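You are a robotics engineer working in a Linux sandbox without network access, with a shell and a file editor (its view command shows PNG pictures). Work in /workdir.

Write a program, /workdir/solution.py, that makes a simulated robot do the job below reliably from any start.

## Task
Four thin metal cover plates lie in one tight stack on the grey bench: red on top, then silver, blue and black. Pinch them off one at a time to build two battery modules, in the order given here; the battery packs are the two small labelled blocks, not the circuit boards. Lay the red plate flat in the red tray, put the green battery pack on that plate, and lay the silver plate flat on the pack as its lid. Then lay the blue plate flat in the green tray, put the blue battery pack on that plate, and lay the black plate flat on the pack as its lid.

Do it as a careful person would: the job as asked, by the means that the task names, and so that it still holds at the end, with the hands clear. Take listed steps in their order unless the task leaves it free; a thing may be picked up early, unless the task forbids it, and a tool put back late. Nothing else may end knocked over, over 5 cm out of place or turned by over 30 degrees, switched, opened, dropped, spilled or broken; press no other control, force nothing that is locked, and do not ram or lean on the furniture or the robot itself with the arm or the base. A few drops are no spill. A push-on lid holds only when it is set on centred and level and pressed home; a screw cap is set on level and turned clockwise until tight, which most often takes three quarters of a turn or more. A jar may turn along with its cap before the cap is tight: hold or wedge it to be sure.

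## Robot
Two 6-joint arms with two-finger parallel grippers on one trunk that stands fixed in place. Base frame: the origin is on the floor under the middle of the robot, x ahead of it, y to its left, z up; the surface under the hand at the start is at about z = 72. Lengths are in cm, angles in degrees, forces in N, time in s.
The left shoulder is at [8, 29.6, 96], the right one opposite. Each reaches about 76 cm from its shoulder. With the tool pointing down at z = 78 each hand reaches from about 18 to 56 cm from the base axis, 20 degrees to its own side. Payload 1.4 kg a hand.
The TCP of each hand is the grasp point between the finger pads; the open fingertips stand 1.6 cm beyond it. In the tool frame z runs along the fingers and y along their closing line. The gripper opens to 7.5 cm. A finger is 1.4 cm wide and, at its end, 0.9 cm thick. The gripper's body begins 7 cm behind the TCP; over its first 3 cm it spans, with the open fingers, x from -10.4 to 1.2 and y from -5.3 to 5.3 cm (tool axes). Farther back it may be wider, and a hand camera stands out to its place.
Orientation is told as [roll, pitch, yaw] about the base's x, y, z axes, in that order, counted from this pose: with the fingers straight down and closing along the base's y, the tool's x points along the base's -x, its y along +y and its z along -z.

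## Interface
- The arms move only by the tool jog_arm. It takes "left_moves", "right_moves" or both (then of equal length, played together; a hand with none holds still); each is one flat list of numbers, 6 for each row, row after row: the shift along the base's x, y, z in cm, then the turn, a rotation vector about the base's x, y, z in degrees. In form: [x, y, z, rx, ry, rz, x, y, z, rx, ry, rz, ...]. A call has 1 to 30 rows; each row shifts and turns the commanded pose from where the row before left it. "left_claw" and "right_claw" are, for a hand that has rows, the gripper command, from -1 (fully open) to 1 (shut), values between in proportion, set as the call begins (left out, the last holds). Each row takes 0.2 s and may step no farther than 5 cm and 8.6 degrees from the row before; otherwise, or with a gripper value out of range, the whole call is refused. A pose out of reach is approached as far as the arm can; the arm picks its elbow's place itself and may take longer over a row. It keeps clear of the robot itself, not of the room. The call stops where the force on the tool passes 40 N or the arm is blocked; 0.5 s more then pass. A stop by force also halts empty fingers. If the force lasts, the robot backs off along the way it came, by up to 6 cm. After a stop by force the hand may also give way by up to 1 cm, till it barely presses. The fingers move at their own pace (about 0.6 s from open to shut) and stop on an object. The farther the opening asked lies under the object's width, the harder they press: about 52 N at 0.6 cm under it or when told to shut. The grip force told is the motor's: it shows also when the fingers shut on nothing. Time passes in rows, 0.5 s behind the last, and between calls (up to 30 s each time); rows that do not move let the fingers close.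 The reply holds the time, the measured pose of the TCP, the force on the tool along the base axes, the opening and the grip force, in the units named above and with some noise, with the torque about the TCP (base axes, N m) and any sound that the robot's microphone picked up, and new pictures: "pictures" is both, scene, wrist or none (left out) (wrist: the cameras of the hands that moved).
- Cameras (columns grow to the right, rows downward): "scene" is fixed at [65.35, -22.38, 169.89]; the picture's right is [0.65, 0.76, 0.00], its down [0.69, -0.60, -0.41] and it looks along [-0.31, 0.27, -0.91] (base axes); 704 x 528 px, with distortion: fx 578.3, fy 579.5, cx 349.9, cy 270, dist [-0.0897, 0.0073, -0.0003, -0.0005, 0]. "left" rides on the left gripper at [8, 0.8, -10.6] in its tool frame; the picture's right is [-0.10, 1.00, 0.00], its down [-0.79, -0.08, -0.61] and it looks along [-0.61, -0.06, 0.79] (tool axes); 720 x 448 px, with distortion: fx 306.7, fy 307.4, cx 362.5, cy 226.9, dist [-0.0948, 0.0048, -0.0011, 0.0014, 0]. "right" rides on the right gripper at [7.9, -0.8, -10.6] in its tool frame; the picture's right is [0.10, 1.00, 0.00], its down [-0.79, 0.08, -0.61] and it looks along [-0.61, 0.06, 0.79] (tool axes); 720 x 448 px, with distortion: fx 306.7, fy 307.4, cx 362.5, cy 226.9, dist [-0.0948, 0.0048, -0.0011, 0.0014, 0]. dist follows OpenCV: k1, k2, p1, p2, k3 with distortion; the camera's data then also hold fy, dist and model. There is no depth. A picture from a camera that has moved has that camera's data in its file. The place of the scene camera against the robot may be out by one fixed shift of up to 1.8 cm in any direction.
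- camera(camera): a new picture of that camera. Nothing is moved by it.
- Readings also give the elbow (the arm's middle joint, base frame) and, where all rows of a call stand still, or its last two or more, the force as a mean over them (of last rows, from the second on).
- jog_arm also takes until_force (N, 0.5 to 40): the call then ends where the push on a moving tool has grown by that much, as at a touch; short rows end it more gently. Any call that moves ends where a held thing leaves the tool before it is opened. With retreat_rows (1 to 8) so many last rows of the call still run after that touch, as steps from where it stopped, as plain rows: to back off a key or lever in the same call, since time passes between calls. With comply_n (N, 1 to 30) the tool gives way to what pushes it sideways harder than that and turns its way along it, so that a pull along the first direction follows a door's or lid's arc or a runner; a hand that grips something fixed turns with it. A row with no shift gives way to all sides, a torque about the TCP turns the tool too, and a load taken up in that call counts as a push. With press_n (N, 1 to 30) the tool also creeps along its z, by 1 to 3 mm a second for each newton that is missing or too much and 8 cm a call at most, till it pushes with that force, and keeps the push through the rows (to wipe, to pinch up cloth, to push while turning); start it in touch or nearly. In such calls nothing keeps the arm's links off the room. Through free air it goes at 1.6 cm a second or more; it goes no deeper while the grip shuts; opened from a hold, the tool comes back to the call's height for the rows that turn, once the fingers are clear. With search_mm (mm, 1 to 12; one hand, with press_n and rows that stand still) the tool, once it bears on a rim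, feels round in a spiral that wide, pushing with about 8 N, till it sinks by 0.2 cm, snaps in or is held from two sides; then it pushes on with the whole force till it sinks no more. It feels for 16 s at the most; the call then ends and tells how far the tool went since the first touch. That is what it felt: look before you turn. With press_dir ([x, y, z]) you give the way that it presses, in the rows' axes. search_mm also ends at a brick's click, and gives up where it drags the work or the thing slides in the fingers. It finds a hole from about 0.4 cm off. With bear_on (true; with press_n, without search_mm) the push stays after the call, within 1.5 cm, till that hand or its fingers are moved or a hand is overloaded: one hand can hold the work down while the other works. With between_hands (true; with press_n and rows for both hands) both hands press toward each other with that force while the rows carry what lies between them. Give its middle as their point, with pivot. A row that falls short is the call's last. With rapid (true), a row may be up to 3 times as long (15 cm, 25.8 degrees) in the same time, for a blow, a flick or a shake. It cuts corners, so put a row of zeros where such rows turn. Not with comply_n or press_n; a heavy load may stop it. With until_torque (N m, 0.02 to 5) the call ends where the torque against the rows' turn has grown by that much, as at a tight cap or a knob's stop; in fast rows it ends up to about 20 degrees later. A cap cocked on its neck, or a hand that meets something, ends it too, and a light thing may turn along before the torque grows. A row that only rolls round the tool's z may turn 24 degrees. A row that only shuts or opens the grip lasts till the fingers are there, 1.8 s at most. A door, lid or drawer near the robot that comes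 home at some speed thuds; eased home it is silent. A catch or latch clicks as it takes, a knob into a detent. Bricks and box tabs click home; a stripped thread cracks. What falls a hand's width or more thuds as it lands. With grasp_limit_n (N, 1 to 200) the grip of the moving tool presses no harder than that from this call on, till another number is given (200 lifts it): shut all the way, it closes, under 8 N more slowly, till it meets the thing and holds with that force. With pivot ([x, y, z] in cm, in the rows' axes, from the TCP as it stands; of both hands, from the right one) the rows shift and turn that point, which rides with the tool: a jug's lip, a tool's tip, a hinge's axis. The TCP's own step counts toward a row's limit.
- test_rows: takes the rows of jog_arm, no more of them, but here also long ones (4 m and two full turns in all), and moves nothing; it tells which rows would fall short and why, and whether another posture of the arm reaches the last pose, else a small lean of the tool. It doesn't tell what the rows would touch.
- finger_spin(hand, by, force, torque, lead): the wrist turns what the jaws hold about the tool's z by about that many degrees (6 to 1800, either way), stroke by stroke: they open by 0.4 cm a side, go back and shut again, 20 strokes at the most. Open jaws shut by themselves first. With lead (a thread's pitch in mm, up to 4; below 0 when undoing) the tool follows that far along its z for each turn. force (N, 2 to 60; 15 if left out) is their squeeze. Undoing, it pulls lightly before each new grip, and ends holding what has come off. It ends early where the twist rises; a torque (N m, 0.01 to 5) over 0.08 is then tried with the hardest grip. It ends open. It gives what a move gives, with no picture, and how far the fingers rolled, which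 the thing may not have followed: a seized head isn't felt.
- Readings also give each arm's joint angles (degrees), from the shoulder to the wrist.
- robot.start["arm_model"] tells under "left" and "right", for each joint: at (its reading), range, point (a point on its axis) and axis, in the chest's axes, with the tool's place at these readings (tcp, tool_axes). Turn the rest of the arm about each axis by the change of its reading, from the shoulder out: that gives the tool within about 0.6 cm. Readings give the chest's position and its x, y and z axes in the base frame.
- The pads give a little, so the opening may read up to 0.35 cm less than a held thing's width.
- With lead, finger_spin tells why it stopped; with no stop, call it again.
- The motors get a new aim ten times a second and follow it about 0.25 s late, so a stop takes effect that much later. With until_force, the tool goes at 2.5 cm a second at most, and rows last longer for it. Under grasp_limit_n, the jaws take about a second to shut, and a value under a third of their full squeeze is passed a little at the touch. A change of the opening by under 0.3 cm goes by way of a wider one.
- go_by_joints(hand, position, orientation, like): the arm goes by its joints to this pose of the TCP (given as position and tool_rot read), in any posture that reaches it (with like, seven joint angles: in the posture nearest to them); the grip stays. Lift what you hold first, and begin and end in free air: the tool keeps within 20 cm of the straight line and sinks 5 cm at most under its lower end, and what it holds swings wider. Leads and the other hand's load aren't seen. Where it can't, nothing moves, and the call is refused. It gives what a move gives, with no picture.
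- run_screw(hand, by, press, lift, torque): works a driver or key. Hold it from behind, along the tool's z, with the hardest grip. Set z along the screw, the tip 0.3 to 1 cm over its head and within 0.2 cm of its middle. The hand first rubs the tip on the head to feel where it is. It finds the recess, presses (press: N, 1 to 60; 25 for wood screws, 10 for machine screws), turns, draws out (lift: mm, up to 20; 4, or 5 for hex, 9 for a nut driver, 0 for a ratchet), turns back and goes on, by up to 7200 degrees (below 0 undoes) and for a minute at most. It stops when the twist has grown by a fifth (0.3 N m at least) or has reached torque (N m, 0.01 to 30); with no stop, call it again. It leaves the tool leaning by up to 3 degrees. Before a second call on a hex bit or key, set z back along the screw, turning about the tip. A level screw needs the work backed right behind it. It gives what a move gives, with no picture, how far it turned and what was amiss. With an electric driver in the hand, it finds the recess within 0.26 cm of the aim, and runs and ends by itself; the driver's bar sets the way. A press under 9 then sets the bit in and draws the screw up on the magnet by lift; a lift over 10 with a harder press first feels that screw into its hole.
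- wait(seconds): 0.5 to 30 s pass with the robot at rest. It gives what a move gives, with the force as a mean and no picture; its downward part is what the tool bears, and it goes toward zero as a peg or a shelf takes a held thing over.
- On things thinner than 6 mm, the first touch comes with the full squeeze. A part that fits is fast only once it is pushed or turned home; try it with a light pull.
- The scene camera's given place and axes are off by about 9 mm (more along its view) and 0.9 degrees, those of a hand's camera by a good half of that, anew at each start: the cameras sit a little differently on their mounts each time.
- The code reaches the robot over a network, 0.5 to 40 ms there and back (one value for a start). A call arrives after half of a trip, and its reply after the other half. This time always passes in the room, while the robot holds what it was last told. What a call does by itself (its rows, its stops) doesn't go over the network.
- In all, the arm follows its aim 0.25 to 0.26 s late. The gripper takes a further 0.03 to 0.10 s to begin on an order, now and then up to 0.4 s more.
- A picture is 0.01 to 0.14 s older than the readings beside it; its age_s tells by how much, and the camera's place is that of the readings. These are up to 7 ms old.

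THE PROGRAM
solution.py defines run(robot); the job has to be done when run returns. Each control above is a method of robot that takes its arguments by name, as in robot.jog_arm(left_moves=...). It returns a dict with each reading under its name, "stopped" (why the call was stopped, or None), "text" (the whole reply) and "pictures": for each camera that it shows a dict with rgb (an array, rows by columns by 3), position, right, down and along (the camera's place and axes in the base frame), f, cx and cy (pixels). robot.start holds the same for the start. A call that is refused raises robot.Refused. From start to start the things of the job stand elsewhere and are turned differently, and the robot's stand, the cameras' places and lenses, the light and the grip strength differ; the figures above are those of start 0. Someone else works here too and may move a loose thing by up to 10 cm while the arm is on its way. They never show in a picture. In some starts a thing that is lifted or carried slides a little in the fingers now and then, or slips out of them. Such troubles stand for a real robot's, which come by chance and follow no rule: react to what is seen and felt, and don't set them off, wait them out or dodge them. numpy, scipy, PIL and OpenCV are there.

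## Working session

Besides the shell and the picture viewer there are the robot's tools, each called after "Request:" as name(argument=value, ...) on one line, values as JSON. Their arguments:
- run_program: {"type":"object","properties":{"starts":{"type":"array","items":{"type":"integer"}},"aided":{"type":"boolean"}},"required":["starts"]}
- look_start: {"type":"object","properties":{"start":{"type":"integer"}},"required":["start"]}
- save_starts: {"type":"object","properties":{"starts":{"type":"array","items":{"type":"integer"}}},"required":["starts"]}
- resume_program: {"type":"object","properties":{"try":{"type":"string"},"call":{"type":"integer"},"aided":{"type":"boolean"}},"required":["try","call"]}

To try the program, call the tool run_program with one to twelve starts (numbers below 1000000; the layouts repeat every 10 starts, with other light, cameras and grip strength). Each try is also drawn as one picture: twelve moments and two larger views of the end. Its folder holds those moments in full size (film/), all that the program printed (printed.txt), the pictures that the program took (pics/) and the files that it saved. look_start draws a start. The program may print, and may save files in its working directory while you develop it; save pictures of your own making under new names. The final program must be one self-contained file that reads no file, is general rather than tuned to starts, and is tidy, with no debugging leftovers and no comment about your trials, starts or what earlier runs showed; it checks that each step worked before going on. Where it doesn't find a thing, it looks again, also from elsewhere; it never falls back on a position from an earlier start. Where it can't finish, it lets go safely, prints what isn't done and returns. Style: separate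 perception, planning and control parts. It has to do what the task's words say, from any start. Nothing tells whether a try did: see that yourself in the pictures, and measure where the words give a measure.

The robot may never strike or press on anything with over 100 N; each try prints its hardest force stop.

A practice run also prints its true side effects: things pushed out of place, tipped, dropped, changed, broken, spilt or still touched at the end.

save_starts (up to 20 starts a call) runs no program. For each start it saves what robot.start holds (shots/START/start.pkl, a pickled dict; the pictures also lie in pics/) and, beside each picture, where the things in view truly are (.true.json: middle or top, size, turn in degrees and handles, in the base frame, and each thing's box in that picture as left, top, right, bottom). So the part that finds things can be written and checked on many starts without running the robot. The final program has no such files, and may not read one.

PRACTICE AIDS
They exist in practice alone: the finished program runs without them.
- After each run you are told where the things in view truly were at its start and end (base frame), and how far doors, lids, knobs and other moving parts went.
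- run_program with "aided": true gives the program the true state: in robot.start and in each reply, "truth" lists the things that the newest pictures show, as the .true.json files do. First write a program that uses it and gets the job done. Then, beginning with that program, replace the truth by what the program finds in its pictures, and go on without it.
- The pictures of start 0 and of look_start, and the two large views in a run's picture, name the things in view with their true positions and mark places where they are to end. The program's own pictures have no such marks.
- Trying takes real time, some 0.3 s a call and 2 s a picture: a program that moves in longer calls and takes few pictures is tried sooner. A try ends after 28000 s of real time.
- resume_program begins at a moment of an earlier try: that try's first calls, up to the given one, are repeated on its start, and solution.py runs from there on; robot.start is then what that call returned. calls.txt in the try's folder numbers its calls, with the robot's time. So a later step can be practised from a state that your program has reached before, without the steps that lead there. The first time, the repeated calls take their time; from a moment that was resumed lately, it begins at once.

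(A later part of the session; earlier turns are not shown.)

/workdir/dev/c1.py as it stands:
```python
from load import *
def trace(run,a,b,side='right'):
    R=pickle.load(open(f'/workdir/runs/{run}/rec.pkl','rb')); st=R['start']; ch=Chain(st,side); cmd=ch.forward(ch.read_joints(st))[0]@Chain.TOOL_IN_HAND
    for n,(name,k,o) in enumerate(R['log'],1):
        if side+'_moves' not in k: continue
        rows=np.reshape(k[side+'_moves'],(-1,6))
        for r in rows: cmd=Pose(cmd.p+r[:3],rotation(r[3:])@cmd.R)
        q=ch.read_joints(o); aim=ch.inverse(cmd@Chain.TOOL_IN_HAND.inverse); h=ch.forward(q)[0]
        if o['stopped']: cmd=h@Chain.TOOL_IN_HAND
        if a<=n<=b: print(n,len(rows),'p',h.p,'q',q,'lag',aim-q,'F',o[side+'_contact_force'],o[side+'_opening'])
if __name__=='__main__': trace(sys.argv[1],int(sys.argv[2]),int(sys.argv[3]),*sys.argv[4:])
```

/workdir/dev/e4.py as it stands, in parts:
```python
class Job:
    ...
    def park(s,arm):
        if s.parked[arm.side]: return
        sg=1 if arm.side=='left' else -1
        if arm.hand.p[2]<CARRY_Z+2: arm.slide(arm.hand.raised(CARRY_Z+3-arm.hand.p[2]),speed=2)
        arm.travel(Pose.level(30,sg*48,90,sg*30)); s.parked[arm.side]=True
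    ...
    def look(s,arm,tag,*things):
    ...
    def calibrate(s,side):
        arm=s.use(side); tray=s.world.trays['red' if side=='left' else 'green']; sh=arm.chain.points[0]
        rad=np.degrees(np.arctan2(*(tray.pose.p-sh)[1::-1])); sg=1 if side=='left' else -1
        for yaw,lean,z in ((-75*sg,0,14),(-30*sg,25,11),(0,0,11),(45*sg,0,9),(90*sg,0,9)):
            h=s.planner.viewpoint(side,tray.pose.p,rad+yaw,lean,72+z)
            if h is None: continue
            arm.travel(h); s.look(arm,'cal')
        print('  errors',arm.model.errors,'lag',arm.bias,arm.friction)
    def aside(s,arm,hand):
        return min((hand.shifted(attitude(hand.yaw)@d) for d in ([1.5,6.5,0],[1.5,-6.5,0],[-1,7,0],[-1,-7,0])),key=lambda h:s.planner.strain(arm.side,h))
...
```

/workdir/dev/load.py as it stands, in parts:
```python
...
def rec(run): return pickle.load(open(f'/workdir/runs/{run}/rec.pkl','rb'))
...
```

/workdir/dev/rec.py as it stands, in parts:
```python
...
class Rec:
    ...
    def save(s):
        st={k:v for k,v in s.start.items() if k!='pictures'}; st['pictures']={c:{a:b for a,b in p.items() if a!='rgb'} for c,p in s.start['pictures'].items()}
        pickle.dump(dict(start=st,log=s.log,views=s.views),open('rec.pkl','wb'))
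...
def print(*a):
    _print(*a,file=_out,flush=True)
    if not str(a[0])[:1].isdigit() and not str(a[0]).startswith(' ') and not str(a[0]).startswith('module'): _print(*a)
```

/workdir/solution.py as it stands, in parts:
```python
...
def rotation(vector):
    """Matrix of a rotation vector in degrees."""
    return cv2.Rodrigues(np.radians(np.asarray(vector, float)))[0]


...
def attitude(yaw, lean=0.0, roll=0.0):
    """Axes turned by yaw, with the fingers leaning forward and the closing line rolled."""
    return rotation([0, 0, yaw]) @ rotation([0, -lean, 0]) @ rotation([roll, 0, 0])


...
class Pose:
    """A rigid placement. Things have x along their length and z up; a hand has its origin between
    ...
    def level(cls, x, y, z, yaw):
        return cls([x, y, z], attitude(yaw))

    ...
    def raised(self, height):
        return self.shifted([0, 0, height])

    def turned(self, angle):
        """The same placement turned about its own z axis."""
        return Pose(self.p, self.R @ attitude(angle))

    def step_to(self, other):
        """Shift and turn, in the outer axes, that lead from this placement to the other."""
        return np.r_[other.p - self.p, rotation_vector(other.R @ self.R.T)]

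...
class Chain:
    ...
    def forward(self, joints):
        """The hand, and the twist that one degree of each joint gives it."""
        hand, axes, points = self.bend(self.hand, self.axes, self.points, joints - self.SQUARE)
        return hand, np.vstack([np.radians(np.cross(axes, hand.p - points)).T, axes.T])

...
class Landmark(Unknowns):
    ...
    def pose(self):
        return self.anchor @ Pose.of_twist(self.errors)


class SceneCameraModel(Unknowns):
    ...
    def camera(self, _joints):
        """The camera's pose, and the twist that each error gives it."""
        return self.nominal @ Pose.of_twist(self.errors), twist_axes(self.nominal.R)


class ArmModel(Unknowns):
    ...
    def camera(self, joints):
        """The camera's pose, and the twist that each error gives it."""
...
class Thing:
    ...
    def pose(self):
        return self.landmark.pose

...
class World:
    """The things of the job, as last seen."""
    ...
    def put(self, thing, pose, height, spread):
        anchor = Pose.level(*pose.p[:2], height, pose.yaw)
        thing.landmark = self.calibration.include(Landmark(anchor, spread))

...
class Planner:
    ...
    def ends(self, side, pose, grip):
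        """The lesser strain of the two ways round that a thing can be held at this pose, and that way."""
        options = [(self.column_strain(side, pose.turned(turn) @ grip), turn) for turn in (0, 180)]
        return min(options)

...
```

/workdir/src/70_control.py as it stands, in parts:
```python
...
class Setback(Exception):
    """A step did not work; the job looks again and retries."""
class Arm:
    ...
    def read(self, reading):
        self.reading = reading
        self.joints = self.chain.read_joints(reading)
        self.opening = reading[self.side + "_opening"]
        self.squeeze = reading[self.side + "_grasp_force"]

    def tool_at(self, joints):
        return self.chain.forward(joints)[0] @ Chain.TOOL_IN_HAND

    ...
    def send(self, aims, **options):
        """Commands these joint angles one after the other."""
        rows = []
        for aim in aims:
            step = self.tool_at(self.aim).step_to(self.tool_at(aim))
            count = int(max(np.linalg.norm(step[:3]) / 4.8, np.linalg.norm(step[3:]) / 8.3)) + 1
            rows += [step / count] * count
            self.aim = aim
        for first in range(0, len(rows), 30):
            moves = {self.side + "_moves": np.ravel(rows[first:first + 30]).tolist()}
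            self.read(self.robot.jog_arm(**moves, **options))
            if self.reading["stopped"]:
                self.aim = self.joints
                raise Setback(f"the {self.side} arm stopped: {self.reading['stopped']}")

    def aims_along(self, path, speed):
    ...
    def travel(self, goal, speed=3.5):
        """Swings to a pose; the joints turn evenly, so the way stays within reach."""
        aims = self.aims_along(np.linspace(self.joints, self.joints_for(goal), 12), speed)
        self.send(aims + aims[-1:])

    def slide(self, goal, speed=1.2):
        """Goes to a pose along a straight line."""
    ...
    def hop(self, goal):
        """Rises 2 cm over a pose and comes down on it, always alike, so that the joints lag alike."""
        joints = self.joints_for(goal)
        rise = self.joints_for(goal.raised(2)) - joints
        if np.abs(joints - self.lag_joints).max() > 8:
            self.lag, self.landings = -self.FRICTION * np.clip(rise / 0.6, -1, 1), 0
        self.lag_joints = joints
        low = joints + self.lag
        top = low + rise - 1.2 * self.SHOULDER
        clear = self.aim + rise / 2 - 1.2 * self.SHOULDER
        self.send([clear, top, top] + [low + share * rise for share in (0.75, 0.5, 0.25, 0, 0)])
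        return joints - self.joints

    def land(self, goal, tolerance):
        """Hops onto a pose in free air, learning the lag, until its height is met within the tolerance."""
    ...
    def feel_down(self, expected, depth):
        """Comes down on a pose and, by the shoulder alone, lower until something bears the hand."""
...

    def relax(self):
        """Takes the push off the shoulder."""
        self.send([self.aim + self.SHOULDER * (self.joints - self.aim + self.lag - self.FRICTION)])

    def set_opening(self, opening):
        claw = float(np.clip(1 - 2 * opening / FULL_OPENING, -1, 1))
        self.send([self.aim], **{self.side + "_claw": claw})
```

```bash
cd /workdir/dev; python -c "
from load import *
R=rec('009_start6')
for n in (7,8,19,26,27,32,33):
    name,k,o=R['log'][n-1]; print(n,name,[l for l in o['text'].split('\n') if not l.startswith('left') and 'chest' not in l and 'truth' not in l][:14], [x for x in o if not x.startswith(('left','right'))])
"; python c1.py 009_start6 6 13; python c1.py 009_start9 6 15
```

```text
7 jog_arm ['time_s: 20.2', 'right_position: [43.07, 7.35, 80.53]', 'right_tool_rot: [-0.1, -15.8, 90.2]', 'right_contact_force: [-2.6, -2.6, -0.7]', 'right_wrist_torque: [-0.03, -0.01, 0.01]', 'right_opening: 7.49', 'right_grasp_force: 0.1', 'right_joint angles: [45.0, 64.4, 0.0, 44.8, 59.4, 78.9, -44.1]', 'right_elbow: [24.49, -12.07, 107.41]', "right joints allow a turn about the tool's z of: [160.0, 0.0]"] ['stopped', 'text', 'time_s', 'chest position', 'chest axes', 'truth']
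8 jog_arm ['time_s: 20.9', 'right_position: [43.06, 7.35, 80.53]', 'right_tool_rot: [-0.1, -15.8, 90.2]', 'right_contact_force: [-3.0, -3.6, 0.0]', 'right_wrist_torque: [-0.01, -0.04, 0.02]', 'right_opening: 7.49', 'right_grasp_force: 0.1', 'right_joint angles: [45.0, 64.4, 0.0, 44.8, 59.4, 78.9, -44.1]', 'right_elbow: [24.49, -12.07, 107.41]', 'right hand out of reach, approached as far as the arm can: row 1 (row 1: the arm would meet the other arm; short by 2.1 cm and 1.0 degrees)', "right joints allow a turn about the tool's z of: [160.0, 0.0]"] ['stopped', 'text', 'time_s', 'chest position', 'chest axes', 'truth']
19 go_by_joints ['time_s: 40.5', 'right_position: [33.83, -39.91, 89.12]', 'right_tool_rot: [-0.1, 0.7, -0.3]', 'right_contact_force: [-2.9, 2.7, -2.4]', 'right_wrist_torque: [-0.07, -0.04, -0.06]', 'right_opening: 7.49', 'right_grasp_force: 0.0', 'right_joint angles: [-17.0, 17.9, 0.0, 104.4, 58.4, 90.3, -16.7]', 'right_elbow: [16.0, -33.08, 120.97]'] ['stopped', 'text', 'time_s', 'chest position', 'chest axes', 'truth']
26 jog_arm ['time_s: 60.5', 'right_position: [43.09, 7.39, 80.54]', 'right_tool_rot: [-0.3, -15.6, 90.1]', 'right_contact_force: [-5.8, -6.6, 0.3]', 'right_wrist_torque: [0.02, -0.06, 0.02]', 'right_opening: 7.49', 'right_grasp_force: 0.0', 'right_joint angles: [45.1, 64.7, 0.0, 44.3, 59.6, 79.3, -43.9]', 'right_elbow: [24.31, -11.77, 107.2]', "right joints allow a turn about the tool's z of: [160.0, 0.0]"] ['stopped', 'text', 'time_s', 'chest position', 'chest axes', 'truth']
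27 jog_arm ['time_s: 61.2', 'right_position: [43.09, 7.4, 80.54]', 'right_tool_rot: [-0.3, -15.6, 90.1]', 'right_contact_force: [-5.9, -5.7, -0.6]', 'right_wrist_torque: [-0.01, -0.07, 0.05]', 'right_opening: 7.49', 'right_grasp_force: 0.0', 'right_joint angles: [45.1, 64.7, 0.0, 44.3, 59.6, 79.3, -43.9]', 'right_elbow: [24.36, -11.62, 107.29]', 'right hand out of reach, approached as far as the arm can: row 1 (row 1: the arm would meet the other arm; short by 2.1 cm and 1.0 degrees)', "right joints allow a turn about the tool's z of: [160.0, 0.0]"] ['stopped', 'text', 'time_s', 'chest position', 'chest axes', 'truth']
32 jog_arm ['time_s: 64.8', 'right_position: [43.09, 7.41, 80.54]', 'right_tool_rot: [-0.3, -15.6, 90.1]', 'right_contact_force: [-4.3, -5.2, 0.9]', 'right_wrist_torque: [-0.05, -0.05, 0.03]', 'right_opening: 7.49', 'right_grasp_force: 0.0', 'right_joint angles: [45.1, 64.7, 0.0, 44.3, 59.6, 79.3, -43.9]', 'right_elbow: [24.36, -11.62, 107.29]', 'right hand out of reach, approached as far as the arm can: row 1 (row 1: the arm would meet the other arm; short by 1.3 cm and 2.0 degrees)', "right joints allow a turn about the tool's z of: [160.0, 0.0]"] ['stopped', 'text', 'time_s', 'chest position', 'chest axes', 'truth']
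33 jog_arm ['time_s: 65.5', 'right_position: [43.09, 7.41, 80.54]', 'right_tool_rot: [-0.3, -15.6, 90.1]', 'right_contact_force: [-5.0, -4.3, -0.2]', 'right_wrist_torque: [-0.03, -0.08, 0.02]', 'right_opening: 7.49', 'right_grasp_force: 0.0', 'right_joint angles: [45.1, 64.7, 0.0, 44.3, 59.6, 79.3, -43.9]', 'right_elbow: [24.36, -11.62, 107.29]', 'right hand out of reach, approached as far as the arm can: row 1 (row 1: the arm would meet the other arm; short by 1.6 cm and 1.0 degrees)', "right joints allow a turn about the tool's z of: [160.0, 0.0]"] ['stopped', 'text', 'time_s', 'chest position', 'chest axes', 'truth']
6 8 p [ 43.95 -27.06  76.93] q [ 10.97  37.26 101.46  41.28  90.01 -78.92] lag [ 0.21  0.58  0.21 -0.04  0.22  0.06] F [0.1, -0.2, 2.9] 7.49
7 20 p [43.07  7.78 78.99] q [ 45.01  64.43  44.79  59.38  78.91 -44.08] lag [ 0.42  0.98 -1.1   0.52 -0.32  0.6 ] F [-2.6, -2.6, -0.7] 7.49
8 8 p [43.06  7.78 78.99] q [ 45.02  64.43  44.8   59.39  78.91 -44.08] lag [ 0.16  0.86 -0.21 -0.08 -0.12  0.4 ] F [-3.0, -3.6, 0.0] 7.49
9 8 p [43.06  7.79 78.99] q [ 45.03  64.43  44.79  59.38  78.91 -44.08] lag [ 0.31  1.19 -0.86  0.13 -0.23  0.78] F [-2.1, -3.3, -0.7] 7.49
10 8 p [43.06  7.79 78.99] q [ 45.03  64.43  44.79  59.38  78.91 -44.08] lag [ 0.38  1.36 -1.19  0.24 -0.29  0.98] F [-1.7, -3.4, -0.9] 7.49
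11 8 p [43.06  7.79 78.99] q [ 45.03  64.43  44.79  59.38  78.91 -44.08] lag [ 0.43  1.47 -1.41  0.31 -0.33  1.1 ] F [-3.0, -3.3, -0.4] 7.49
12 8 p [43.06  7.8  78.98] q [ 45.04  64.45  44.79  59.37  78.91 -44.07] lag [ 0.46  1.53 -1.56  0.38 -0.36  1.2 ] F [-2.5, -2.6, 0.1] 7.49
13 22 p [ 29.85 -20.29  79.26] q [ 19.09  18.71 124.76  36.49  90.01  18.39] lag [ 0.09  0.17  0.04 -0.66  0.19  1.24] F [2.7, 0.7, -0.4] 7.49
6 8 p [ 44.07 -27.02  76.98] q [ 10.95  37.4  101.08  41.5   89.99 -78.98] lag [-0.11  0.51  0.36 -0.09  0.04 -0.28] F [0.1, 0.8, 1.7] 7.51
7 20 p [44.62  4.69 78.65] q [ 42.02  61.76  50.72  57.17  80.21 -47.13] lag [ 3.38  3.59 -6.86  2.63 -1.62  3.62] F [-7.6, -6.2, -0.3] 7.51
8 8 p [44.84  4.71 78.79] q [ 41.8   62.12  49.71  57.69  80.04 -47.13] lag [ 3.35  3.13 -4.95  1.51 -1.25  3.42] F [0.1, 0.0, 2.3] 7.51
9 8 p [44.43  4.62 79.09] q [ 42.01  61.93  49.34  59.03  79.99 -47.1 ] lag [ 6.49  5.89 -9.99  1.99 -2.45  6.8 ] F [4.8, 3.5, -1.8] 7.51
10 8 p [43.97  6.57 82.42] q [ 43.59  60.56  44.58  62.59  79.29 -45.57] lag [ 6.48  8.65 -7.74 -1.34 -2.35  6.96] F [4.1, 3.4, 0.0] 7.51
11 8 p [44.14  6.72 84.05] q [ 43.57  60.17  41.71  65.13  79.23 -45.61] lag [ 7.02 10.42 -4.96 -4.91 -2.45  7.62] F [-0.7, -1.3, -1.8] 7.51
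12 8 p [44.14  6.72 84.06] q [ 43.57  60.16  41.71  65.14  79.23 -45.61] lag [ 7.42 11.56 -4.31 -6.32 -2.56  8.09] F [-1.1, -0.8, -2.0] 7.51
13 24 p [49.04  1.06 93.05] q [ 36.29  62.33  17.    84.27  80.61 -52.  ] lag [-17.15 -43.45 107.81 -48.46   9.59  71.6 ] F [-2.6, -1.8, -0.3] 7.51
14 8 p [49.23  0.94 93.72] q [ 36.23  62.33  15.5   84.97  81.09 -52.  ] lag [-16.84 -42.15 109.31 -49.16   8.9   71.4 ] F [-2.5, -1.4, 0.7] 7.51
15 18 p [49.19  0.8  94.02] q [ 36.19  62.31  14.79  85.66  81.18 -52.28] lag [-213.65  -43.44  148.42 -105.75   -0.08  -36.94] F [-1.5, -0.7, 0.2] 7.51
```

```bash
cd /workdir; python - <<'EOF'
s=open('src/70_control.py').read()
s=s.replace('''            if self.reading["stopped"]:
                self.aim = self.joints
                raise Setback(f"the {self.side} arm stopped: {self.reading['stopped']}")
''','''            if self.reading["stopped"] or "out of reach" in self.reading["text"]:
                self.aim = self.joints
                raise Setback(f"the {self.side} arm stopped: {self.reading['stopped'] or 'out of reach'}")

    def anchor(self):
        """Sets the robot's commanded pose outright, so that it is known from here on."""
        hand = self.chain.forward(self.aim)[0]
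        yaw, pitch, roll = Rotation.from_matrix(hand.R).as_euler("ZYX", degrees=True)
        self.read(self.robot.go_by_joints(hand=self.side, position=self.tool_at(self.aim).p.tolist(),
                                          orientation=[roll, pitch, yaw], like=np.insert(self.aim, 2, 0).tolist()))
''')
open('src/70_control.py','w').write(s)
e=open('dev/e4.py').read()
base=e[:e.index('    def aside')].replace("        print('  errors',arm.model.errors,'lag',arm.bias,arm.friction)\n","")
open('dev/base.py','w').write(base)
EOF
cat > dev/e7.py <<'EOF'
    def plates(s):
        return sorted([(t['centre'][2],*t['centre'][:2],t['yaw'],t['tilt']) for t in s.robot.truth if 'plate' in t['name']],reverse=True)
    def run(s):
        W=s.world
        for a in s.arms.values(): s.park(a); a.anchor()
        t=W.plates['red']; s.look(None,'scene',*W.trays.values(),t); s.calibrate('right'); arm=s.arms['right']
        grip=Pose([0,0,.2]); G=lambda: Pose.level(*t.pose.p[:2],72.6,t.pose.yaw).turned(s.planner.ends('right',t.pose,grip)[1])@grip
        arm.set_opening(6.2); arm.travel(G().raised(6)); s.look(arm,'pick6',t); arm.slide(G().raised(2.5)); s.look(arm,'pick2',t)
        top=G(); Z={-1:[],1:[]}; p0=s.plates()
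        for sg in (-1,1,-1,1,-1,1):
            c=arm.feel_down(top@Pose([0,-sg*1.3,0]),.8); Z[sg].append((c@[0,sg*arm.opening/2,0])[2]); arm.slide(c.raised(.8)); top=top.raised(Z[sg][-1]-top.p[2])
        s.look(arm,'touched',t); print('T',np.array(list(Z.values())).ravel()-72.8,'moved',np.abs(np.array(s.plates())-p0).max(0))
        z0=np.mean(list(Z.values())); roll=np.degrees((np.mean(Z[1])-np.mean(Z[-1]))/6.2)
        for d in (0.0,.03,.05,.07,.09,.11,.13,.15,.17,.19,.21,.23,.26):
            p0=s.plates(); g=G(); hand=Pose([*g.p[:2],z0-d],rotation(g.R[:,0]*roll)@g.R); n=s.robot.n
            arm.land(hand,.025); e=hand.step_to(arm.hand); n=s.robot.n-n; arm.set_opening(4.7); h=arm.hand; o,f=arm.opening,arm.squeeze
            arm.slide(h.raised(1.5),speed=.4); s.robot.camera(camera='right'); p1=s.plates(); o1,f1=arm.opening,arm.squeeze
            if f1>5: arm.feel_down(h,.5); arm.relax()
            arm.set_opening(6.2); arm.slide(h.raised(2.5),speed=.6); s.world.put(t,g,72.6,World.NEARBY); s.look(arm,'again',t)
            print('D n%d land %.3f closed %.3f side %.2f | %.2f %.0f | %.2f %.0f | up %d'%(n,d-e[2],z0-h.p[2],e[:3]@g.R[:,1],o,f,o1,f1,sum(p[0]>73.2 for p in p1)),'2nd',(np.array(p1[1])-p0[1])[1:4],'after',(np.array(s.plates()[0])-p0[0])[1:4])
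            if sum(p[0]>73.2 for p in p1)>1: break
def run(robot):
    r=Rec(robot)
    try: Job(r).run()
    except Setback as e: print('SETBACK',e)
    finally: r.save()
EOF
cat src/[0-9]*.py dev/rec.py dev/base.py dev/e7.py > solution.py; python -m py_compile solution.py
```

```text
(no output)
```

Request:
run_program(starts=[6,3], aided=true)

```text
start 6: the program ran to its end; ended at 335 s after 227 calls; force stops 0; side effects: none; picture: runs/010_start6/film.png
truly, at the start (base frame, cm): aluminium plate middle [44.0, -27.0, 72.7], turned -90.0 degrees; red rework tray middle [43.3, 8.1, 73.2], turned 19.0 degrees; battery pack middle [33.9, 29.2, 73.1], turned 44.0 degrees; aluminium plate middle [44.0, -27.0, 72.5], turned -90.0 degrees; aluminium plate middle [44.0, -27.0, 72.3], turned -90.0 degrees; green pass tray middle [47.2, -12.3, 73.2], turned -4.0 degrees; battery pack middle [60.3, 13.8, 73.1], turned -31.0 degrees; aluminium plate middle [44.0, -27.0, 72.1], turned -90.0 degrees; inspect button middle [65.0, 37.0, 78.7], slid to -0.0 (shut 0.0, open 0.4); test button middle [59.2, -44.0, 77.2], slid to -0.0 (shut 0.0, open 0.4); flash button middle [59.2, -49.0, 77.2], slid to -0.0 (shut 0.0, open 0.4); engrave button middle [65.0, 45.0, 78.7], slid to -0.0 (shut 0.0, open 0.4)
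truly, at the end (base frame, cm): aluminium plate middle [45.0, -26.1, 72.7], turned -92.0 degrees; red rework tray middle [43.3, 8.1, 73.2], turned 19.0 degrees; battery pack middle [33.9, 29.2, 73.1], turned 44.0 degrees; aluminium plate middle [45.0, -27.1, 72.5], turned -92.0 degrees; aluminium plate middle [44.0, -27.0, 72.3], turned -90.0 degrees; green pass tray middle [47.2, -12.3, 73.2], turned -4.0 degrees; battery pack middle [60.3, 13.8, 73.1], turned -31.0 degrees; aluminium plate middle [44.0, -27.0, 72.1], turned -90.0 degrees; circuit board middle [58.0, -27.0, 72.9], turned -86.0 degrees; hex key middle [65.5, -31.0, 72.2], turned -85.0 degrees; test button middle [59.2, -44.0, 77.2], slid to -0.0 (shut 0.0, open 0.4); flash button middle [59.2, -49.0, 77.2], slid to -0.0 (shut 0.0, open 0.4); engrave button middle [65.0, 45.0, 78.7], slid to -0.0 (shut 0.0, open 0.4); main switch middle [65.0, 55.0, 79.1], turned to 0.0 degrees (shut 0.0, open 90.0); tester lid middle [72.8, -52.0, 80.0], turned to -0.0 degrees (shut 0.0, open 100.0); sprung pin bed middle [73.0, -52.0, 76.8], slid to -0.0 (shut 0.0, open 0.1)
truly, parts that move: inspect button slides from 0 (shut) to 4 (open) mm: -0 at the start, -0 to -0 on the way, -0 at the end; test button slides from 0 (shut) to 4 (open) mm: -0 at the start, -0 to -0 on the way, -0 at the end; flash button slides from 0 (shut) to 4 (open) mm: -0 at the start, -0 to -0 on the way, -0 at the end; engrave button slides from 0 (shut) to 4 (open) mm: -0 at the start, -0 to -0 on the way, -0 at the end; main switch turns from 0 (shut) to 90 (open) degrees: 0 at the start, 0 to 0 on the way, 0 at the end; tester lid clamp turns from 0 (shut) to 90 (open) degrees: 90 at the start, 90 to 90 on the way, 90 at the end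; kitchen scale tare button slides from 0 (shut) to 2 (open) mm: -0 at the start, -0 to -0 on the way, -0 at the end; tester lid turns from 0 (shut) to 100 (open) degrees: -0 at the start, -0 to -0 on the way, -0 at the end
T [-0.49 -0.5  -0.5  -0.49 -0.47 -0.48] moved [0.  0.4 0.1 0.  0. ]
D n1 land -0.020 closed -0.028 side 0.05 | 4.92 17 | 4.92 16 | up 1 2nd [0. 0. 0.] after [0.1 0.1 0. ]
D n1 land 0.043 closed 0.069 side -0.11 | 4.92 16 | 4.92 17 | up 1 2nd [0. 0. 0.] after [0.  0.1 0. ]
D n4 land 0.037 closed 0.183 side -0.05 | 4.91 16 | 4.91 16 | up 1 2nd [-0.2  0.   0. ] after [-0.1  0.1  0. ]
D n6 land 0.067 closed 0.186 side -0.00 | 4.89 17 | 4.89 17 | up 1 2nd [-0.1  0.   0. ] after [0.1 0.  0. ]
D n1 land 0.105 closed 0.180 side -0.10 | 4.88 17 | 4.88 16 | up 1 2nd [0. 0. 0.] after [ 0.4  0.  -1. ]
D n8 land 0.121 closed 0.198 side 0.05 | 4.90 16 | 4.90 16 | up 1 2nd [-0.2  0.   0. ] after [0.1 0.  0. ]
D n4 land 0.149 closed 0.235 side 0.03 | 4.89 16 | 4.89 16 | up 1 2nd [-0.5  0.   0. ] after [ 0.3  0.1 -1. ]
D n1 land 0.174 closed 0.174 side 0.03 | 4.91 17 | 4.91 17 | up 1 2nd [0. 0. 0.] after [0.3 0.  0. ]
D n7 land 0.188 closed 0.272 side 0.04 | 4.88 16 | 4.88 16 | up 1 2nd [-0.5 -0.1  0. ] after [-0.1  0.1  1. ]
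D n5 land 0.193 closed 0.207 side 0.04 | 4.93 17 | 4.93 16 | up 1 2nd [-0.1  0.   0. ] after [ 0.3  0.1 -1. ]
D n1 land 0.195 closed 0.194 side 0.11 | 4.90 16 | 4.90 16 | up 1 2nd [-0.4 -0.1  2. ] after [0.3 0.1 0. ]
D n6 land 0.236 closed 0.237 side 0.10 | 4.91 16 | 4.91 16 | up 1 2nd [-0.8 -0.1 -3. ] after [-0.2  0.3 -1. ]
D n1 land 0.262 closed 0.262 side 0.05 | 4.93 22 | 4.93 22 | up 2 2nd [-0.2  0.3  0. ] after [-0.1  0.   1. ]

start 3: the program ran to its end; ended at 137 s after 75 calls; force stops 0; side effects: none; picture: runs/010_start3/film.png
truly, at the start (base frame, cm): aluminium plate middle [44.0, -22.0, 72.7], turned -90.0 degrees; red rework tray middle [32.7, 10.6, 73.2], turned 174.0 degrees; battery pack middle [29.0, 31.6, 73.1], turned 121.0 degrees; aluminium plate middle [44.0, -22.0, 72.5], turned -90.0 degrees; aluminium plate middle [44.0, -22.0, 72.3], turned -90.0 degrees; green pass tray middle [41.4, -6.1, 73.2], turned -178.0 degrees; battery pack middle [57.9, 16.7, 73.1], turned -116.0 degrees; aluminium plate middle [44.0, -22.0, 72.1], turned -90.0 degrees
truly, at the end (base frame, cm): aluminium plate middle [44.1, -21.5, 72.7], turned -91.0 degrees; red rework tray middle [32.7, 10.6, 73.2], turned 174.0 degrees; battery pack middle [29.0, 31.6, 73.1], turned 121.0 degrees; aluminium plate middle [44.0, -22.0, 72.5], turned -90.0 degrees; aluminium plate middle [44.0, -22.0, 72.3], turned -90.0 degrees; green pass tray middle [41.4, -6.1, 73.2], turned -178.0 degrees; battery pack middle [57.9, 16.7, 73.1], turned -116.0 degrees; aluminium plate middle [44.0, -22.0, 72.1], turned -90.0 degrees; circuit board middle [58.0, -22.0, 72.9], turned -86.0 degrees; hex key middle [65.5, -26.0, 72.2], turned -85.0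 degrees; test button middle [59.2, -39.0, 77.2], slid to -0.0 (shut 0.0, open 0.4); flash button middle [59.2, -44.0, 77.2], slid to -0.0 (shut 0.0, open 0.4); engrave button middle [65.0, 50.0, 78.7], slid to -0.0 (shut 0.0, open 0.4); inspect button middle [65.0, 42.0, 78.7], slid to -0.0 (shut 0.0, open 0.4); tester lid middle [72.8, -47.0, 80.0], turned to -0.0 degrees (shut 0.0, open 100.0); sprung pin bed middle [73.0, -47.0, 76.8], slid to -0.0 (shut 0.0, open 0.1)
truly, parts that move: engrave button slides from 0 (shut) to 4 (open) mm: -0 at the start, -0 to -0 on the way, -0 at the end; main switch turns from 0 (shut) to 90 (open) degrees: 0 at the start, 0 to 0 on the way, 0 at the end; flash button slides from 0 (shut) to 4 (open) mm: -0 at the start, -0 to -0 on the way, -0 at the end; test button slides from 0 (shut) to 4 (open) mm: -0 at the start, -0 to -0 on the way, -0 at the end; tester lid clamp turns from 0 (shut) to 90 (open) degrees: 90 at the start, 90 to 90 on the way, 90 at the end; tester lid turns from 0 (shut) to 100 (open) degrees: -0 at the start, -0 to -0 on the way, -0 at the end; inspect button slides from 0 (shut) to 4 (open) mm: -0 at the start, -0 to -0 on the way, -0 at the end; kitchen scale tare button slides from 0 (shut) to 2 (open) mm: -0 at the start, -0 to -0 on the way, -0 at the end
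T [0.12 0.13 0.12 0.13 0.1  0.1 ] moved [0.  0.1 0.  0.  0. ]
SETBACK the right arm stopped: stopped in row 4 (right hand): the held thing left the tool; the commanded pose is now the measured one
```

```bash
cd /workdir; python - <<'EOF'
s=open('src/70_control.py').read()
s=s.replace('''        self.send([clear, top, top] + [low + share * rise for share in (0.75, 0.5, 0.25, 0, 0)])
''','''        descent = [low + share * rise for share in (0.75, 0.5, 0.25, 0, 0, 0)]
        self.send([clear, top, top, *descent, low - 0.65 * self.lag])
''')
s=s[:s.index('    def relax')]+'''    def relax(self):
        """Takes the push off the shoulder."""
        self.send([self.aim + self.SHOULDER * (self.joints - self.aim)] * 2)

    def lift(self, height):
        """Rises from a touch, at first by the shoulder alone so as to drag nothing along."""
        goal = self.hand.raised(height)
        self.send([self.aim + self.SHOULDER * (self.joints - self.aim - angle) for angle in (0.5, 1.0, 1.5)])
        self.slide(goal, speed=0.8)

'''+s[s.index('    def set_opening'):]
open('src/70_control.py','w').write(s)
e=open('dev/e7.py').read()
e=e.replace("grip=Pose([0,0,.2]);","lean={6:0,3:16,2:24,5:8,1:16}[START];grip=Pose([0,0,.2],attitude(0,lean));")
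e=e.replace("arm.slide(c.raised(.8))","arm.lift(.8)").replace("(-1,1,-1,1,-1,1)","(-1,1,-1,1)")
e=e.replace("(0.0,.03,.05,.07,.09,.11,.13,.15,.17,.19,.21,.23,.26)","(.1,.08,.06,.04,.02,0,-.02,-.04,.12,.14,.16,.18,.2,.22)")
e=e.replace("arm.slide(h.raised(1.5),speed=.4); s.robot","\n            try: arm.lift(1.5)\n            except Setback: print('  slipped')\n            s.robot")
e=e.replace("rotation(g.R[:,0]*roll)","rotation(attitude(g.yaw)[:,0]*roll)")
e=e.replace("arm.set_opening(6.2); arm.slide(h.raised(2.5),speed=.6);","arm.set_opening(6.2); arm.lift(2.5);")
e=e.replace("        W=s.world\n","        W=s.world; x=[t for t in s.robot.truth if t['name'].startswith('red')][0]['centre']; START=min(KEY,key=lambda k:np.hypot(*(np.array(KEY[k])-x[:2])))\n")
import json,glob
KEY={k:[t for t in json.load(open(glob.glob(f'shots/{k}/pics/*scene.true.json')[0])) if t['name'].startswith('red')][0]['centre'][:2] for k in (6,3,2,5,1)}
e+="KEY=%r\n"%KEY
open('dev/e7.py','w').write(e)
print(KEY)
EOF
cat src/[0-9]*.py dev/rec.py dev/base.py dev/e7.py > solution.py; python -m py_compile solution.py; grep -h "grip .* plate" runs/006_start*/out.txt
```

```text
 grip red plate right cost 0.0 [ 0.   -0.    0.06  0.    0.    0.  ] [ 10.49  36.78  99.22  45.18  89.48 -77.71]
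 grip silver plate right cost 1.0 [0.   0.   0.06 0.   0.   0.  ] [ 10.82  37.89  97.25  46.54  89.2  -77.3 ]
 grip red plate right cost 1.0 [  0.     0.     0.06  -0.   -16.     0.  ] [  4.17  43.03  86.14  48.93  76.13 -88.21]
 grip silver plate right cost 1.2 [  0.     0.     0.06  -0.   -16.     0.  ] [  3.81  44.01  84.9   49.2   76.07 -88.18]
 grip red plate right cost 0.0 [0.   0.   0.06 0.   0.   0.  ] [ 18.55  41.07  92.16  49.32  91.39 -72.1 ]
 grip silver plate right cost 0.1 [0.   0.   0.06 0.   0.   0.  ] [ 17.28  41.07  92.44  49.87  92.3  -72.79]
 grip blue plate right cost 0.0 [0.   0.   0.06 0.   0.   0.  ] [ 18.45  41.49  91.71  49.84  92.19 -72.28]
 grip red plate right cost 0.0 [ 0.   -0.    0.07  0.    0.    0.  ] [ 10.55  34.14 103.18  39.78  89.26 -75.95]
 grip silver plate right cost 0.2 [0.   0.   0.06 0.   0.   0.  ] [ 10.68  34.8  102.89  39.96  89.12 -76.19]
 grip blue plate right cost 0.0 [0.   0.   0.06 0.   0.   0.  ] [ 10.72  34.2  103.11  39.86  89.18 -76.01]
 grip black plate right cost 0.0 [0.   0.   0.06 0.   0.   0.  ] [ 10.75  34.42 102.36  39.66  89.45 -76.2 ]
 grip red plate right cost 0.1 [-0.    0.    0.06  0.    0.    0.  ] [ 11.52  35.88  99.89  43.78  91.2  -79.69]
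 grip red plate right cost 0.0 [0.   0.   0.06 0.   0.   0.  ] [ 10.94  36.38  99.99  43.51  89.92 -79.69]Traceback (most recent call last):
  File "<stdin>", line 27, in <module>
TypeError: string indices must be integers, not 'str'
```

```bash
cd /workdir; head -c 300 shots/6/pics/*scene.true.json; echo; python - <<'EOF'
e=open('dev/e7.py').read()
e=e.replace("grip=Pose([0,0,.2]);","lean={6:0,3:16,2:24,5:8,1:16}[START];grip=Pose([0,0,.2],attitude(0,lean));")
e=e.replace("arm.slide(c.raised(.8))","arm.lift(.8)").replace("(-1,1,-1,1,-1,1)","(-1,1,-1,1)")
e=e.replace("(0.0,.03,.05,.07,.09,.11,.13,.15,.17,.19,.21,.23,.26)","(.1,.08,.06,.04,.02,0,-.02,-.04,.12,.14,.16,.18,.2,.22)")
e=e.replace("arm.slide(h.raised(1.5),speed=.4); s.robot","\n            try: arm.lift(1.5)\n            except Setback: print('  slipped')\n            s.robot")
e=e.replace("rotation(g.R[:,0]*roll)","rotation(attitude(g.yaw)[:,0]*roll)")
e=e.replace("arm.set_opening(6.2); arm.slide(h.raised(2.5),speed=.6);","arm.set_opening(6.2); arm.lift(2.5);")
e=e.replace("        W=s.world\n","        W=s.world; x=[t for t in s.robot.truth if t['name'].startswith('red')][0]['centre']; START=min(KEY,key=lambda k:np.hypot(*(np.array(KEY[k])-x[:2])))\n")
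import json,glob
def things(k):
    j=json.load(open(glob.glob(f'shots/{k}/pics/*scene.true.json')[0])); return j if isinstance(j,list) else [v for v in j.values() if isinstance(v,list)][0]
KEY={k:[t for t in things(k) if t['name'].startswith('red')][0]['centre'][:2] for k in (6,3,2,5,1)}
e+="KEY=%r\n"%KEY
open('dev/e7.py','w').write(e)
print(KEY)
EOF
cat src/[0-9]*.py dev/rec.py dev/base.py dev/e7.py > solution.py; python -m py_compile solution.py; grep -n "def lift" solution.py
```

```text
{"time_s": 0.0, "things": [{"name": "aluminium plate", "centre": [44.0, -27.0, 72.7], "size": [8.0, 5.0, 0.2], "yaw": -90.0, "tilt": 0, "foot_top_z": [72.6, 72.8], "box": [437, 191, 481, 220]}, {"name": "red rework tray", "centre": [43.3, 8.1, 73.2], "size": [20.0, 13.0, 2.5], "yaw": 19.0, "tilt": 0
{6: [43.3, 8.1], 3: [32.7, 10.6], 2: [42.8, 13.1], 5: [36.2, 2.9], 1: [33.6, 4.8]}
935:    def lift(self, height):
```

Request:
run_program(starts=[6,3,2], aided=true)

```text
start 6: the program ran to its end; ended at 363 s after 244 calls; force stops 0; side effects: none; picture: runs/011_start6/film.png
truly, at the start (base frame, cm): aluminium plate middle [44.0, -27.0, 72.7], turned -90.0 degrees; red rework tray middle [43.3, 8.1, 73.2], turned 19.0 degrees; battery pack middle [33.9, 29.2, 73.1], turned 44.0 degrees; aluminium plate middle [44.0, -27.0, 72.5], turned -90.0 degrees; aluminium plate middle [44.0, -27.0, 72.3], turned -90.0 degrees; green pass tray middle [47.2, -12.3, 73.2], turned -4.0 degrees; battery pack middle [60.3, 13.8, 73.1], turned -31.0 degrees; aluminium plate middle [44.0, -27.0, 72.1], turned -90.0 degrees; inspect button middle [65.0, 37.0, 78.7], slid to -0.0 (shut 0.0, open 0.4); test button middle [59.2, -44.0, 77.2], slid to -0.0 (shut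 0.0, open 0.4); flash button middle [59.2, -49.0, 77.2], slid to -0.0 (shut 0.0, open 0.4); engrave button middle [65.0, 45.0, 78.7], slid to -0.0 (shut 0.0, open 0.4)
truly, at the end (base frame, cm): aluminium plate middle [45.4, -26.4, 72.7], turned -89.0 degrees; red rework tray middle [43.3, 8.1, 73.2], turned 19.0 degrees; battery pack middle [33.9, 29.2, 73.1], turned 44.0 degrees; aluminium plate middle [46.3, -27.1, 72.5], turned -91.0 degrees; aluminium plate middle [44.0, -27.0, 72.3], turned -90.0 degrees; green pass tray middle [47.2, -12.3, 73.2], turned -4.0 degrees; battery pack middle [60.3, 13.8, 73.1], turned -31.0 degrees; aluminium plate middle [44.0, -27.0, 72.1], turned -90.0 degrees; circuit board middle [58.0, -27.0, 72.9], turned -86.0 degrees; hex key middle [65.5, -31.0, 72.2], turned -85.0 degrees; test button middle [59.2, -44.0, 77.2], slid to -0.0 (shut 0.0, open 0.4); flash button middle [59.2, -49.0, 77.2], slid to -0.0 (shut 0.0, open 0.4); engrave button middle [65.0, 45.0, 78.7], slid to -0.0 (shut 0.0, open 0.4); main switch middle [65.0, 55.0, 79.1], turned to 0.0 degrees (shut 0.0, open 90.0); tester lid middle [72.8, -52.0, 80.0], turned to -0.0 degrees (shut 0.0, open 100.0); sprung pin bed middle [73.0, -52.0, 76.8], slid to -0.0 (shut 0.0, open 0.1)
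truly, parts that move: inspect button slides from 0 (shut) to 4 (open) mm: -0 at the start, -0 to -0 on the way, -0 at the end; test button slides from 0 (shut) to 4 (open) mm: -0 at the start, -0 to -0 on the way, -0 at the end; flash button slides from 0 (shut) to 4 (open) mm: -0 at the start, -0 to -0 on the way, -0 at the end; engrave button slides from 0 (shut) to 4 (open) mm: -0 at the start, -0 to -0 on the way, -0 at the end; main switch turns from 0 (shut) to 90 (open) degrees: 0 at the start, 0 to 0 on the way, 0 at the end; tester lid clamp turns from 0 (shut) to 90 (open) degrees: 90 at the start, 90 to 90 on the way, 90 at the end; kitchen scale tare button slides from 0 (shut) to 2 (open) mm: -0 at the start, -0 to -0 on the way, -0 at the end; tester lid turns from 0 (shut) to 100 (open) degrees: -0 at the start, -0 to -0 on the way, -0 at the end
T [-0.47 -0.49 -0.44 -0.45] moved [0. 0. 0. 0. 0.]
D n1 land 0.106 closed 0.123 side 0.01 | 4.90 16 | 4.90 17 | up 1 2nd [0. 0. 0.] after [0. 0. 0.]
D n2 land 0.084 closed 0.083 side -0.13 | 4.90 17 | 4.90 18 | up 1 2nd [0. 0. 0.] after [-0.2  0.1  0. ]
D n2 land 0.046 closed 0.019 side 0.14 | 4.92 17 | 4.92 17 | up 1 2nd [0. 0. 0.] after [-0.1  0.1  0. ]
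D n7 land 0.024 closed 0.015 side 0.10 | 4.70 0 | 4.70 0 | up 0 2nd [0. 0. 0.] after [-0.6  0.   0. ]
D n3 land 0.027 closed 0.029 side 0.03 | 4.92 17 | 4.92 16 | up 1 2nd [0. 0. 0.] after [0.3 0.2 0. ]
D n4 land -0.006 closed 0.015 side -0.05 | 4.69 0 | 4.69 0 | up 0 2nd [0. 0. 0.] after [0.5 0.  0. ]
D n12 land 0.005 closed 0.016 side 0.12 | 4.72 0 | 4.72 0 | up 0 2nd [0. 0. 0.] after [-0.7  0.  -1. ]
D n2 land -0.047 closed -0.053 side -0.09 | 4.71 0 | 4.71 0 | up 0 2nd [0. 0. 0.] after [0. 0. 0.]
D n2 land 0.131 closed 0.137 side -0.07 | 4.91 16 | 4.91 17 | up 1 2nd [0. 0. 0.] after [ 0.2 -0.1  0. ]
D n3 land 0.143 closed 0.214 side 0.02 | 4.89 17 | 4.89 16 | up 1 2nd [0. 0. 0.] after [0.2 0.1 1. ]
D n5 land 0.150 closed 0.159 side -0.08 | 4.91 17 | 4.91 17 | up 1 2nd [0. 0. 0.] after [0.5 0.1 0. ]
D n1 land 0.203 closed 0.202 side -0.05 | 4.89 16 | 4.89 16 | up 1 2nd [0. 0. 0.] after [0.1 0.  0. ]
D n2 land 0.221 closed 0.188 side -0.12 | 4.94 17 | 4.94 16 | up 1 2nd [0. 0. 0.] after [0.7 0.  1. ]
D n1 land 0.210 closed 0.212 side 0.06 | 4.93 17 | 4.93 17 | up 1 2nd [-0.2  0.   0. ] after [0.5 0.1 0. ]

start 3: the program ran to its end; ended at 127 s after 73 calls; force stops 0; side effects: none; picture: runs/011_start3/film.png
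truly, at the start (base frame, cm): aluminium plate middle [44.0, -22.0, 72.7], turned -90.0 degrees; red rework tray middle [32.7, 10.6, 73.2], turned 174.0 degrees; battery pack middle [29.0, 31.6, 73.1], turned 121.0 degrees; aluminium plate middle [44.0, -22.0, 72.5], turned -90.0 degrees; aluminium plate middle [44.0, -22.0, 72.3], turned -90.0 degrees; green pass tray middle [41.4, -6.1, 73.2], turned -178.0 degrees; battery pack middle [57.9, 16.7, 73.1], turned -116.0 degrees; aluminium plate middle [44.0, -22.0, 72.1], turned -90.0 degrees
truly, at the end (base frame, cm): aluminium plate middle [44.0, -21.9, 72.7], turned -91.0 degrees; red rework tray middle [32.7, 10.6, 73.2], turned 174.0 degrees; battery pack middle [29.0, 31.6, 73.1], turned 121.0 degrees; aluminium plate middle [43.7, -22.0, 72.5], turned -91.0 degrees; aluminium plate middle [44.0, -22.0, 72.3], turned -90.0 degrees; green pass tray middle [41.4, -6.1, 73.2], turned -178.0 degrees; battery pack middle [57.9, 16.7, 73.1], turned -116.0 degrees; aluminium plate middle [44.0, -22.0, 72.1], turned -90.0 degrees; circuit board middle [58.0, -22.0, 72.9], turned -86.0 degrees; hex key middle [65.5, -26.0, 72.2], turned -85.0 degrees; test button middle [59.2, -39.0, 77.2], slid to -0.0 (shut 0.0, open 0.4); flash button middle [59.2, -44.0, 77.2], slid to -0.0 (shut 0.0, open 0.4); sprung pin bed middle [73.0, -47.0, 76.8], slid to -0.0 (shut 0.0, open 0.1); tester lid middle [72.8, -47.0, 80.0], turned to -0.0 degrees (shut 0.0, open 100.0); main switch middle [65.0, 60.0, 79.1], turned to 0.0 degrees (shut 0.0, open 90.0); tester lid clamp middle [67.1, -56.8, 81.7], turned to 90.0 degrees (shut 0.0, open 90.0)
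truly, parts that move: engrave button slides from 0 (shut) to 4 (open) mm: -0 at the start, -0 to -0 on the way, -0 at the end; main switch turns from 0 (shut) to 90 (open) degrees: 0 at the start, 0 to 0 on the way, 0 at the end; flash button slides from 0 (shut) to 4 (open) mm: -0 at the start, -0 to -0 on the way, -0 at the end; test button slides from 0 (shut) to 4 (open) mm: -0 at the start, -0 to -0 on the way, -0 at the end; tester lid clamp turns from 0 (shut) to 90 (open) degrees: 90 at the start, 90 to 90 on the way, 90 at the end; tester lid turns from 0 (shut) to 100 (open) degrees: -0 at the start, -0 to -0 on the way, -0 at the end; inspect button slides from 0 (shut) to 4 (open) mm: -0 at the start, -0 to -0 on the way, -0 at the end; kitchen scale tare button slides from 0 (shut) to 2 (open) mm: -0 at the start, -0 to -0 on the way, -0 at the end
T [0.36 0.4  0.42 0.41] moved [0. 0. 0. 0. 0.]
D n4 land 0.096 closed 0.149 side -0.04 | 4.91 15 | 4.91 15 | up 1 2nd [-0.1  0.   0. ] after [0.  0.1 0. ]
SETBACK the right arm stopped: stopped in row 8 (right hand): the held thing left the tool; the commanded pose is now the measured one

start 2: the program ran to its end; ended at 277 s after 170 calls; force stops 0; side effects: none; picture: runs/011_start2/film.png
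truly, at the start (base frame, cm): aluminium plate middle [49.0, -27.0, 72.7], turned -90.0 degrees; red rework tray middle [42.8, 13.1, 73.2], turned 45.0 degrees; battery pack middle [42.9, 29.4, 73.1], turned 86.0 degrees; aluminium plate middle [49.0, -27.0, 72.5], turned -90.0 degrees; aluminium plate middle [49.0, -27.0, 72.3], turned -90.0 degrees; green pass tray middle [47.0, -13.0, 73.2], turned 0.0 degrees; battery pack middle [65.0, 20.9, 73.1], turned -110.0 degrees; aluminium plate middle [49.0, -27.0, 72.1], turned -90.0 degrees; circuit board middle [63.0, -27.0, 72.9], turned -86.0 degrees; inspect button middle [70.0, 37.0, 78.7], slid to -0.0 (shut 0.0, open 0.4)
truly, at the end (base frame, cm): aluminium plate middle [47.7, -27.1, 72.7], turned -94.0 degrees; red rework tray middle [42.8, 13.1, 73.2], turned 45.0 degrees; battery pack middle [42.9, 29.4, 73.1], turned 86.0 degrees; aluminium plate middle [47.7, -27.0, 72.5], turned -91.0 degrees; aluminium plate middle [49.0, -27.0, 72.3], turned -90.0 degrees; green pass tray middle [47.0, -13.0, 73.2], turned 0.0 degrees; battery pack middle [65.0, 20.9, 73.1], turned -110.0 degrees; aluminium plate middle [49.0, -27.0, 72.1], turned -90.0 degrees; circuit board middle [63.0, -27.0, 72.9], turned -86.0 degrees; hex key middle [70.5, -31.0, 72.2], turned -85.0 degrees; test button middle [64.2, -44.0, 77.2], slid to -0.0 (shut 0.0, open 0.4); flash button middle [64.2, -49.0, 77.2], slid to -0.0 (shut 0.0, open 0.4); sprung pin bed middle [78.0, -52.0, 76.8], slid to -0.0 (shut 0.0, open 0.1); tester lid middle [77.8, -52.0, 80.0], turned to -0.0 degrees (shut 0.0, open 100.0); tester lid clamp middle [72.1, -61.8, 81.7], turned to 90.0 degrees (shut 0.0, open 90.0); engrave button middle [70.0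, 45.0, 78.7], slid to -0.0 (shut 0.0, open 0.4)
truly, parts that move: inspect button slides from 0 (shut) to 4 (open) mm: -0 at the start, -0 to -0 on the way, -0 at the end; engrave button slides from 0 (shut) to 4 (open) mm: -0 at the start, -0 to -0 on the way, -0 at the end; main switch turns from 0 (shut) to 90 (open) degrees: 0 at the start, 0 to 0 on the way, 0 at the end; flash button slides from 0 (shut) to 4 (open) mm: -0 at the start, -0 to -0 on the way, -0 at the end; test button slides from 0 (shut) to 4 (open) mm: -0 at the start, -0 to -0 on the way, -0 at the end; tester lid turns from 0 (shut) to 100 (open) degrees: -0 at the start, -0 to -0 on the way, -0 at the end; sprung pin bed slides from 0 (shut) to 1 (open) mm: -0 at the start, -0 to -0 on the way, -0 at the end; tester lid clamp turns from 0 (shut) to 90 (open) degrees: 90 at the start, 90 to 90 on the way, 90 at the end
T [0.18 0.2  0.22 0.26] moved [0.  0.2 0.  0.  0. ]
D n9 land 0.078 closed 0.087 side 0.01 | 4.94 12 | 4.94 11 | up 1 2nd [0. 0. 0.] after [-0.2  0.   0. ]
D n2 land 0.061 closed 0.089 side 0.07 | 4.90 11 | 4.90 10 | up 1 2nd [-0.3  0.   0. ] after [-0.1  0.   0. ]
D n9 land 0.076 closed 0.125 side -0.02 | 4.93 10 | 4.93 11 | up 1 2nd [0. 0. 0.] after [-0.1  0.  -1. ]
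D n3 land 0.039 closed 0.141 side -0.01 | 4.93 11 | 4.93 10 | up 1 2nd [-0.1  0.  -1. ] after [0.1 0.  0. ]
D n1 land 0.004 closed 0.126 side -0.02 | 4.93 10 | 4.93 10 | up 1 2nd [0. 0. 0.] after [-0.3  0.   0. ]
D n2 land -0.008 closed -0.005 side 0.07 | 4.76 0 | 4.76 0 | up 0 2nd [0. 0. 0.] after [-0.1  0.   1. ]
D n1 land -0.036 closed 0.161 side -0.04 | 4.91 10 | 4.91 10 | up 1 2nd [0. 0. 0.] after [-0.5  0.  -1. ]
SETBACK the right arm stopped: stopped in row 8 (right hand): the held thing left the tool; the commanded pose is now the measured one
```

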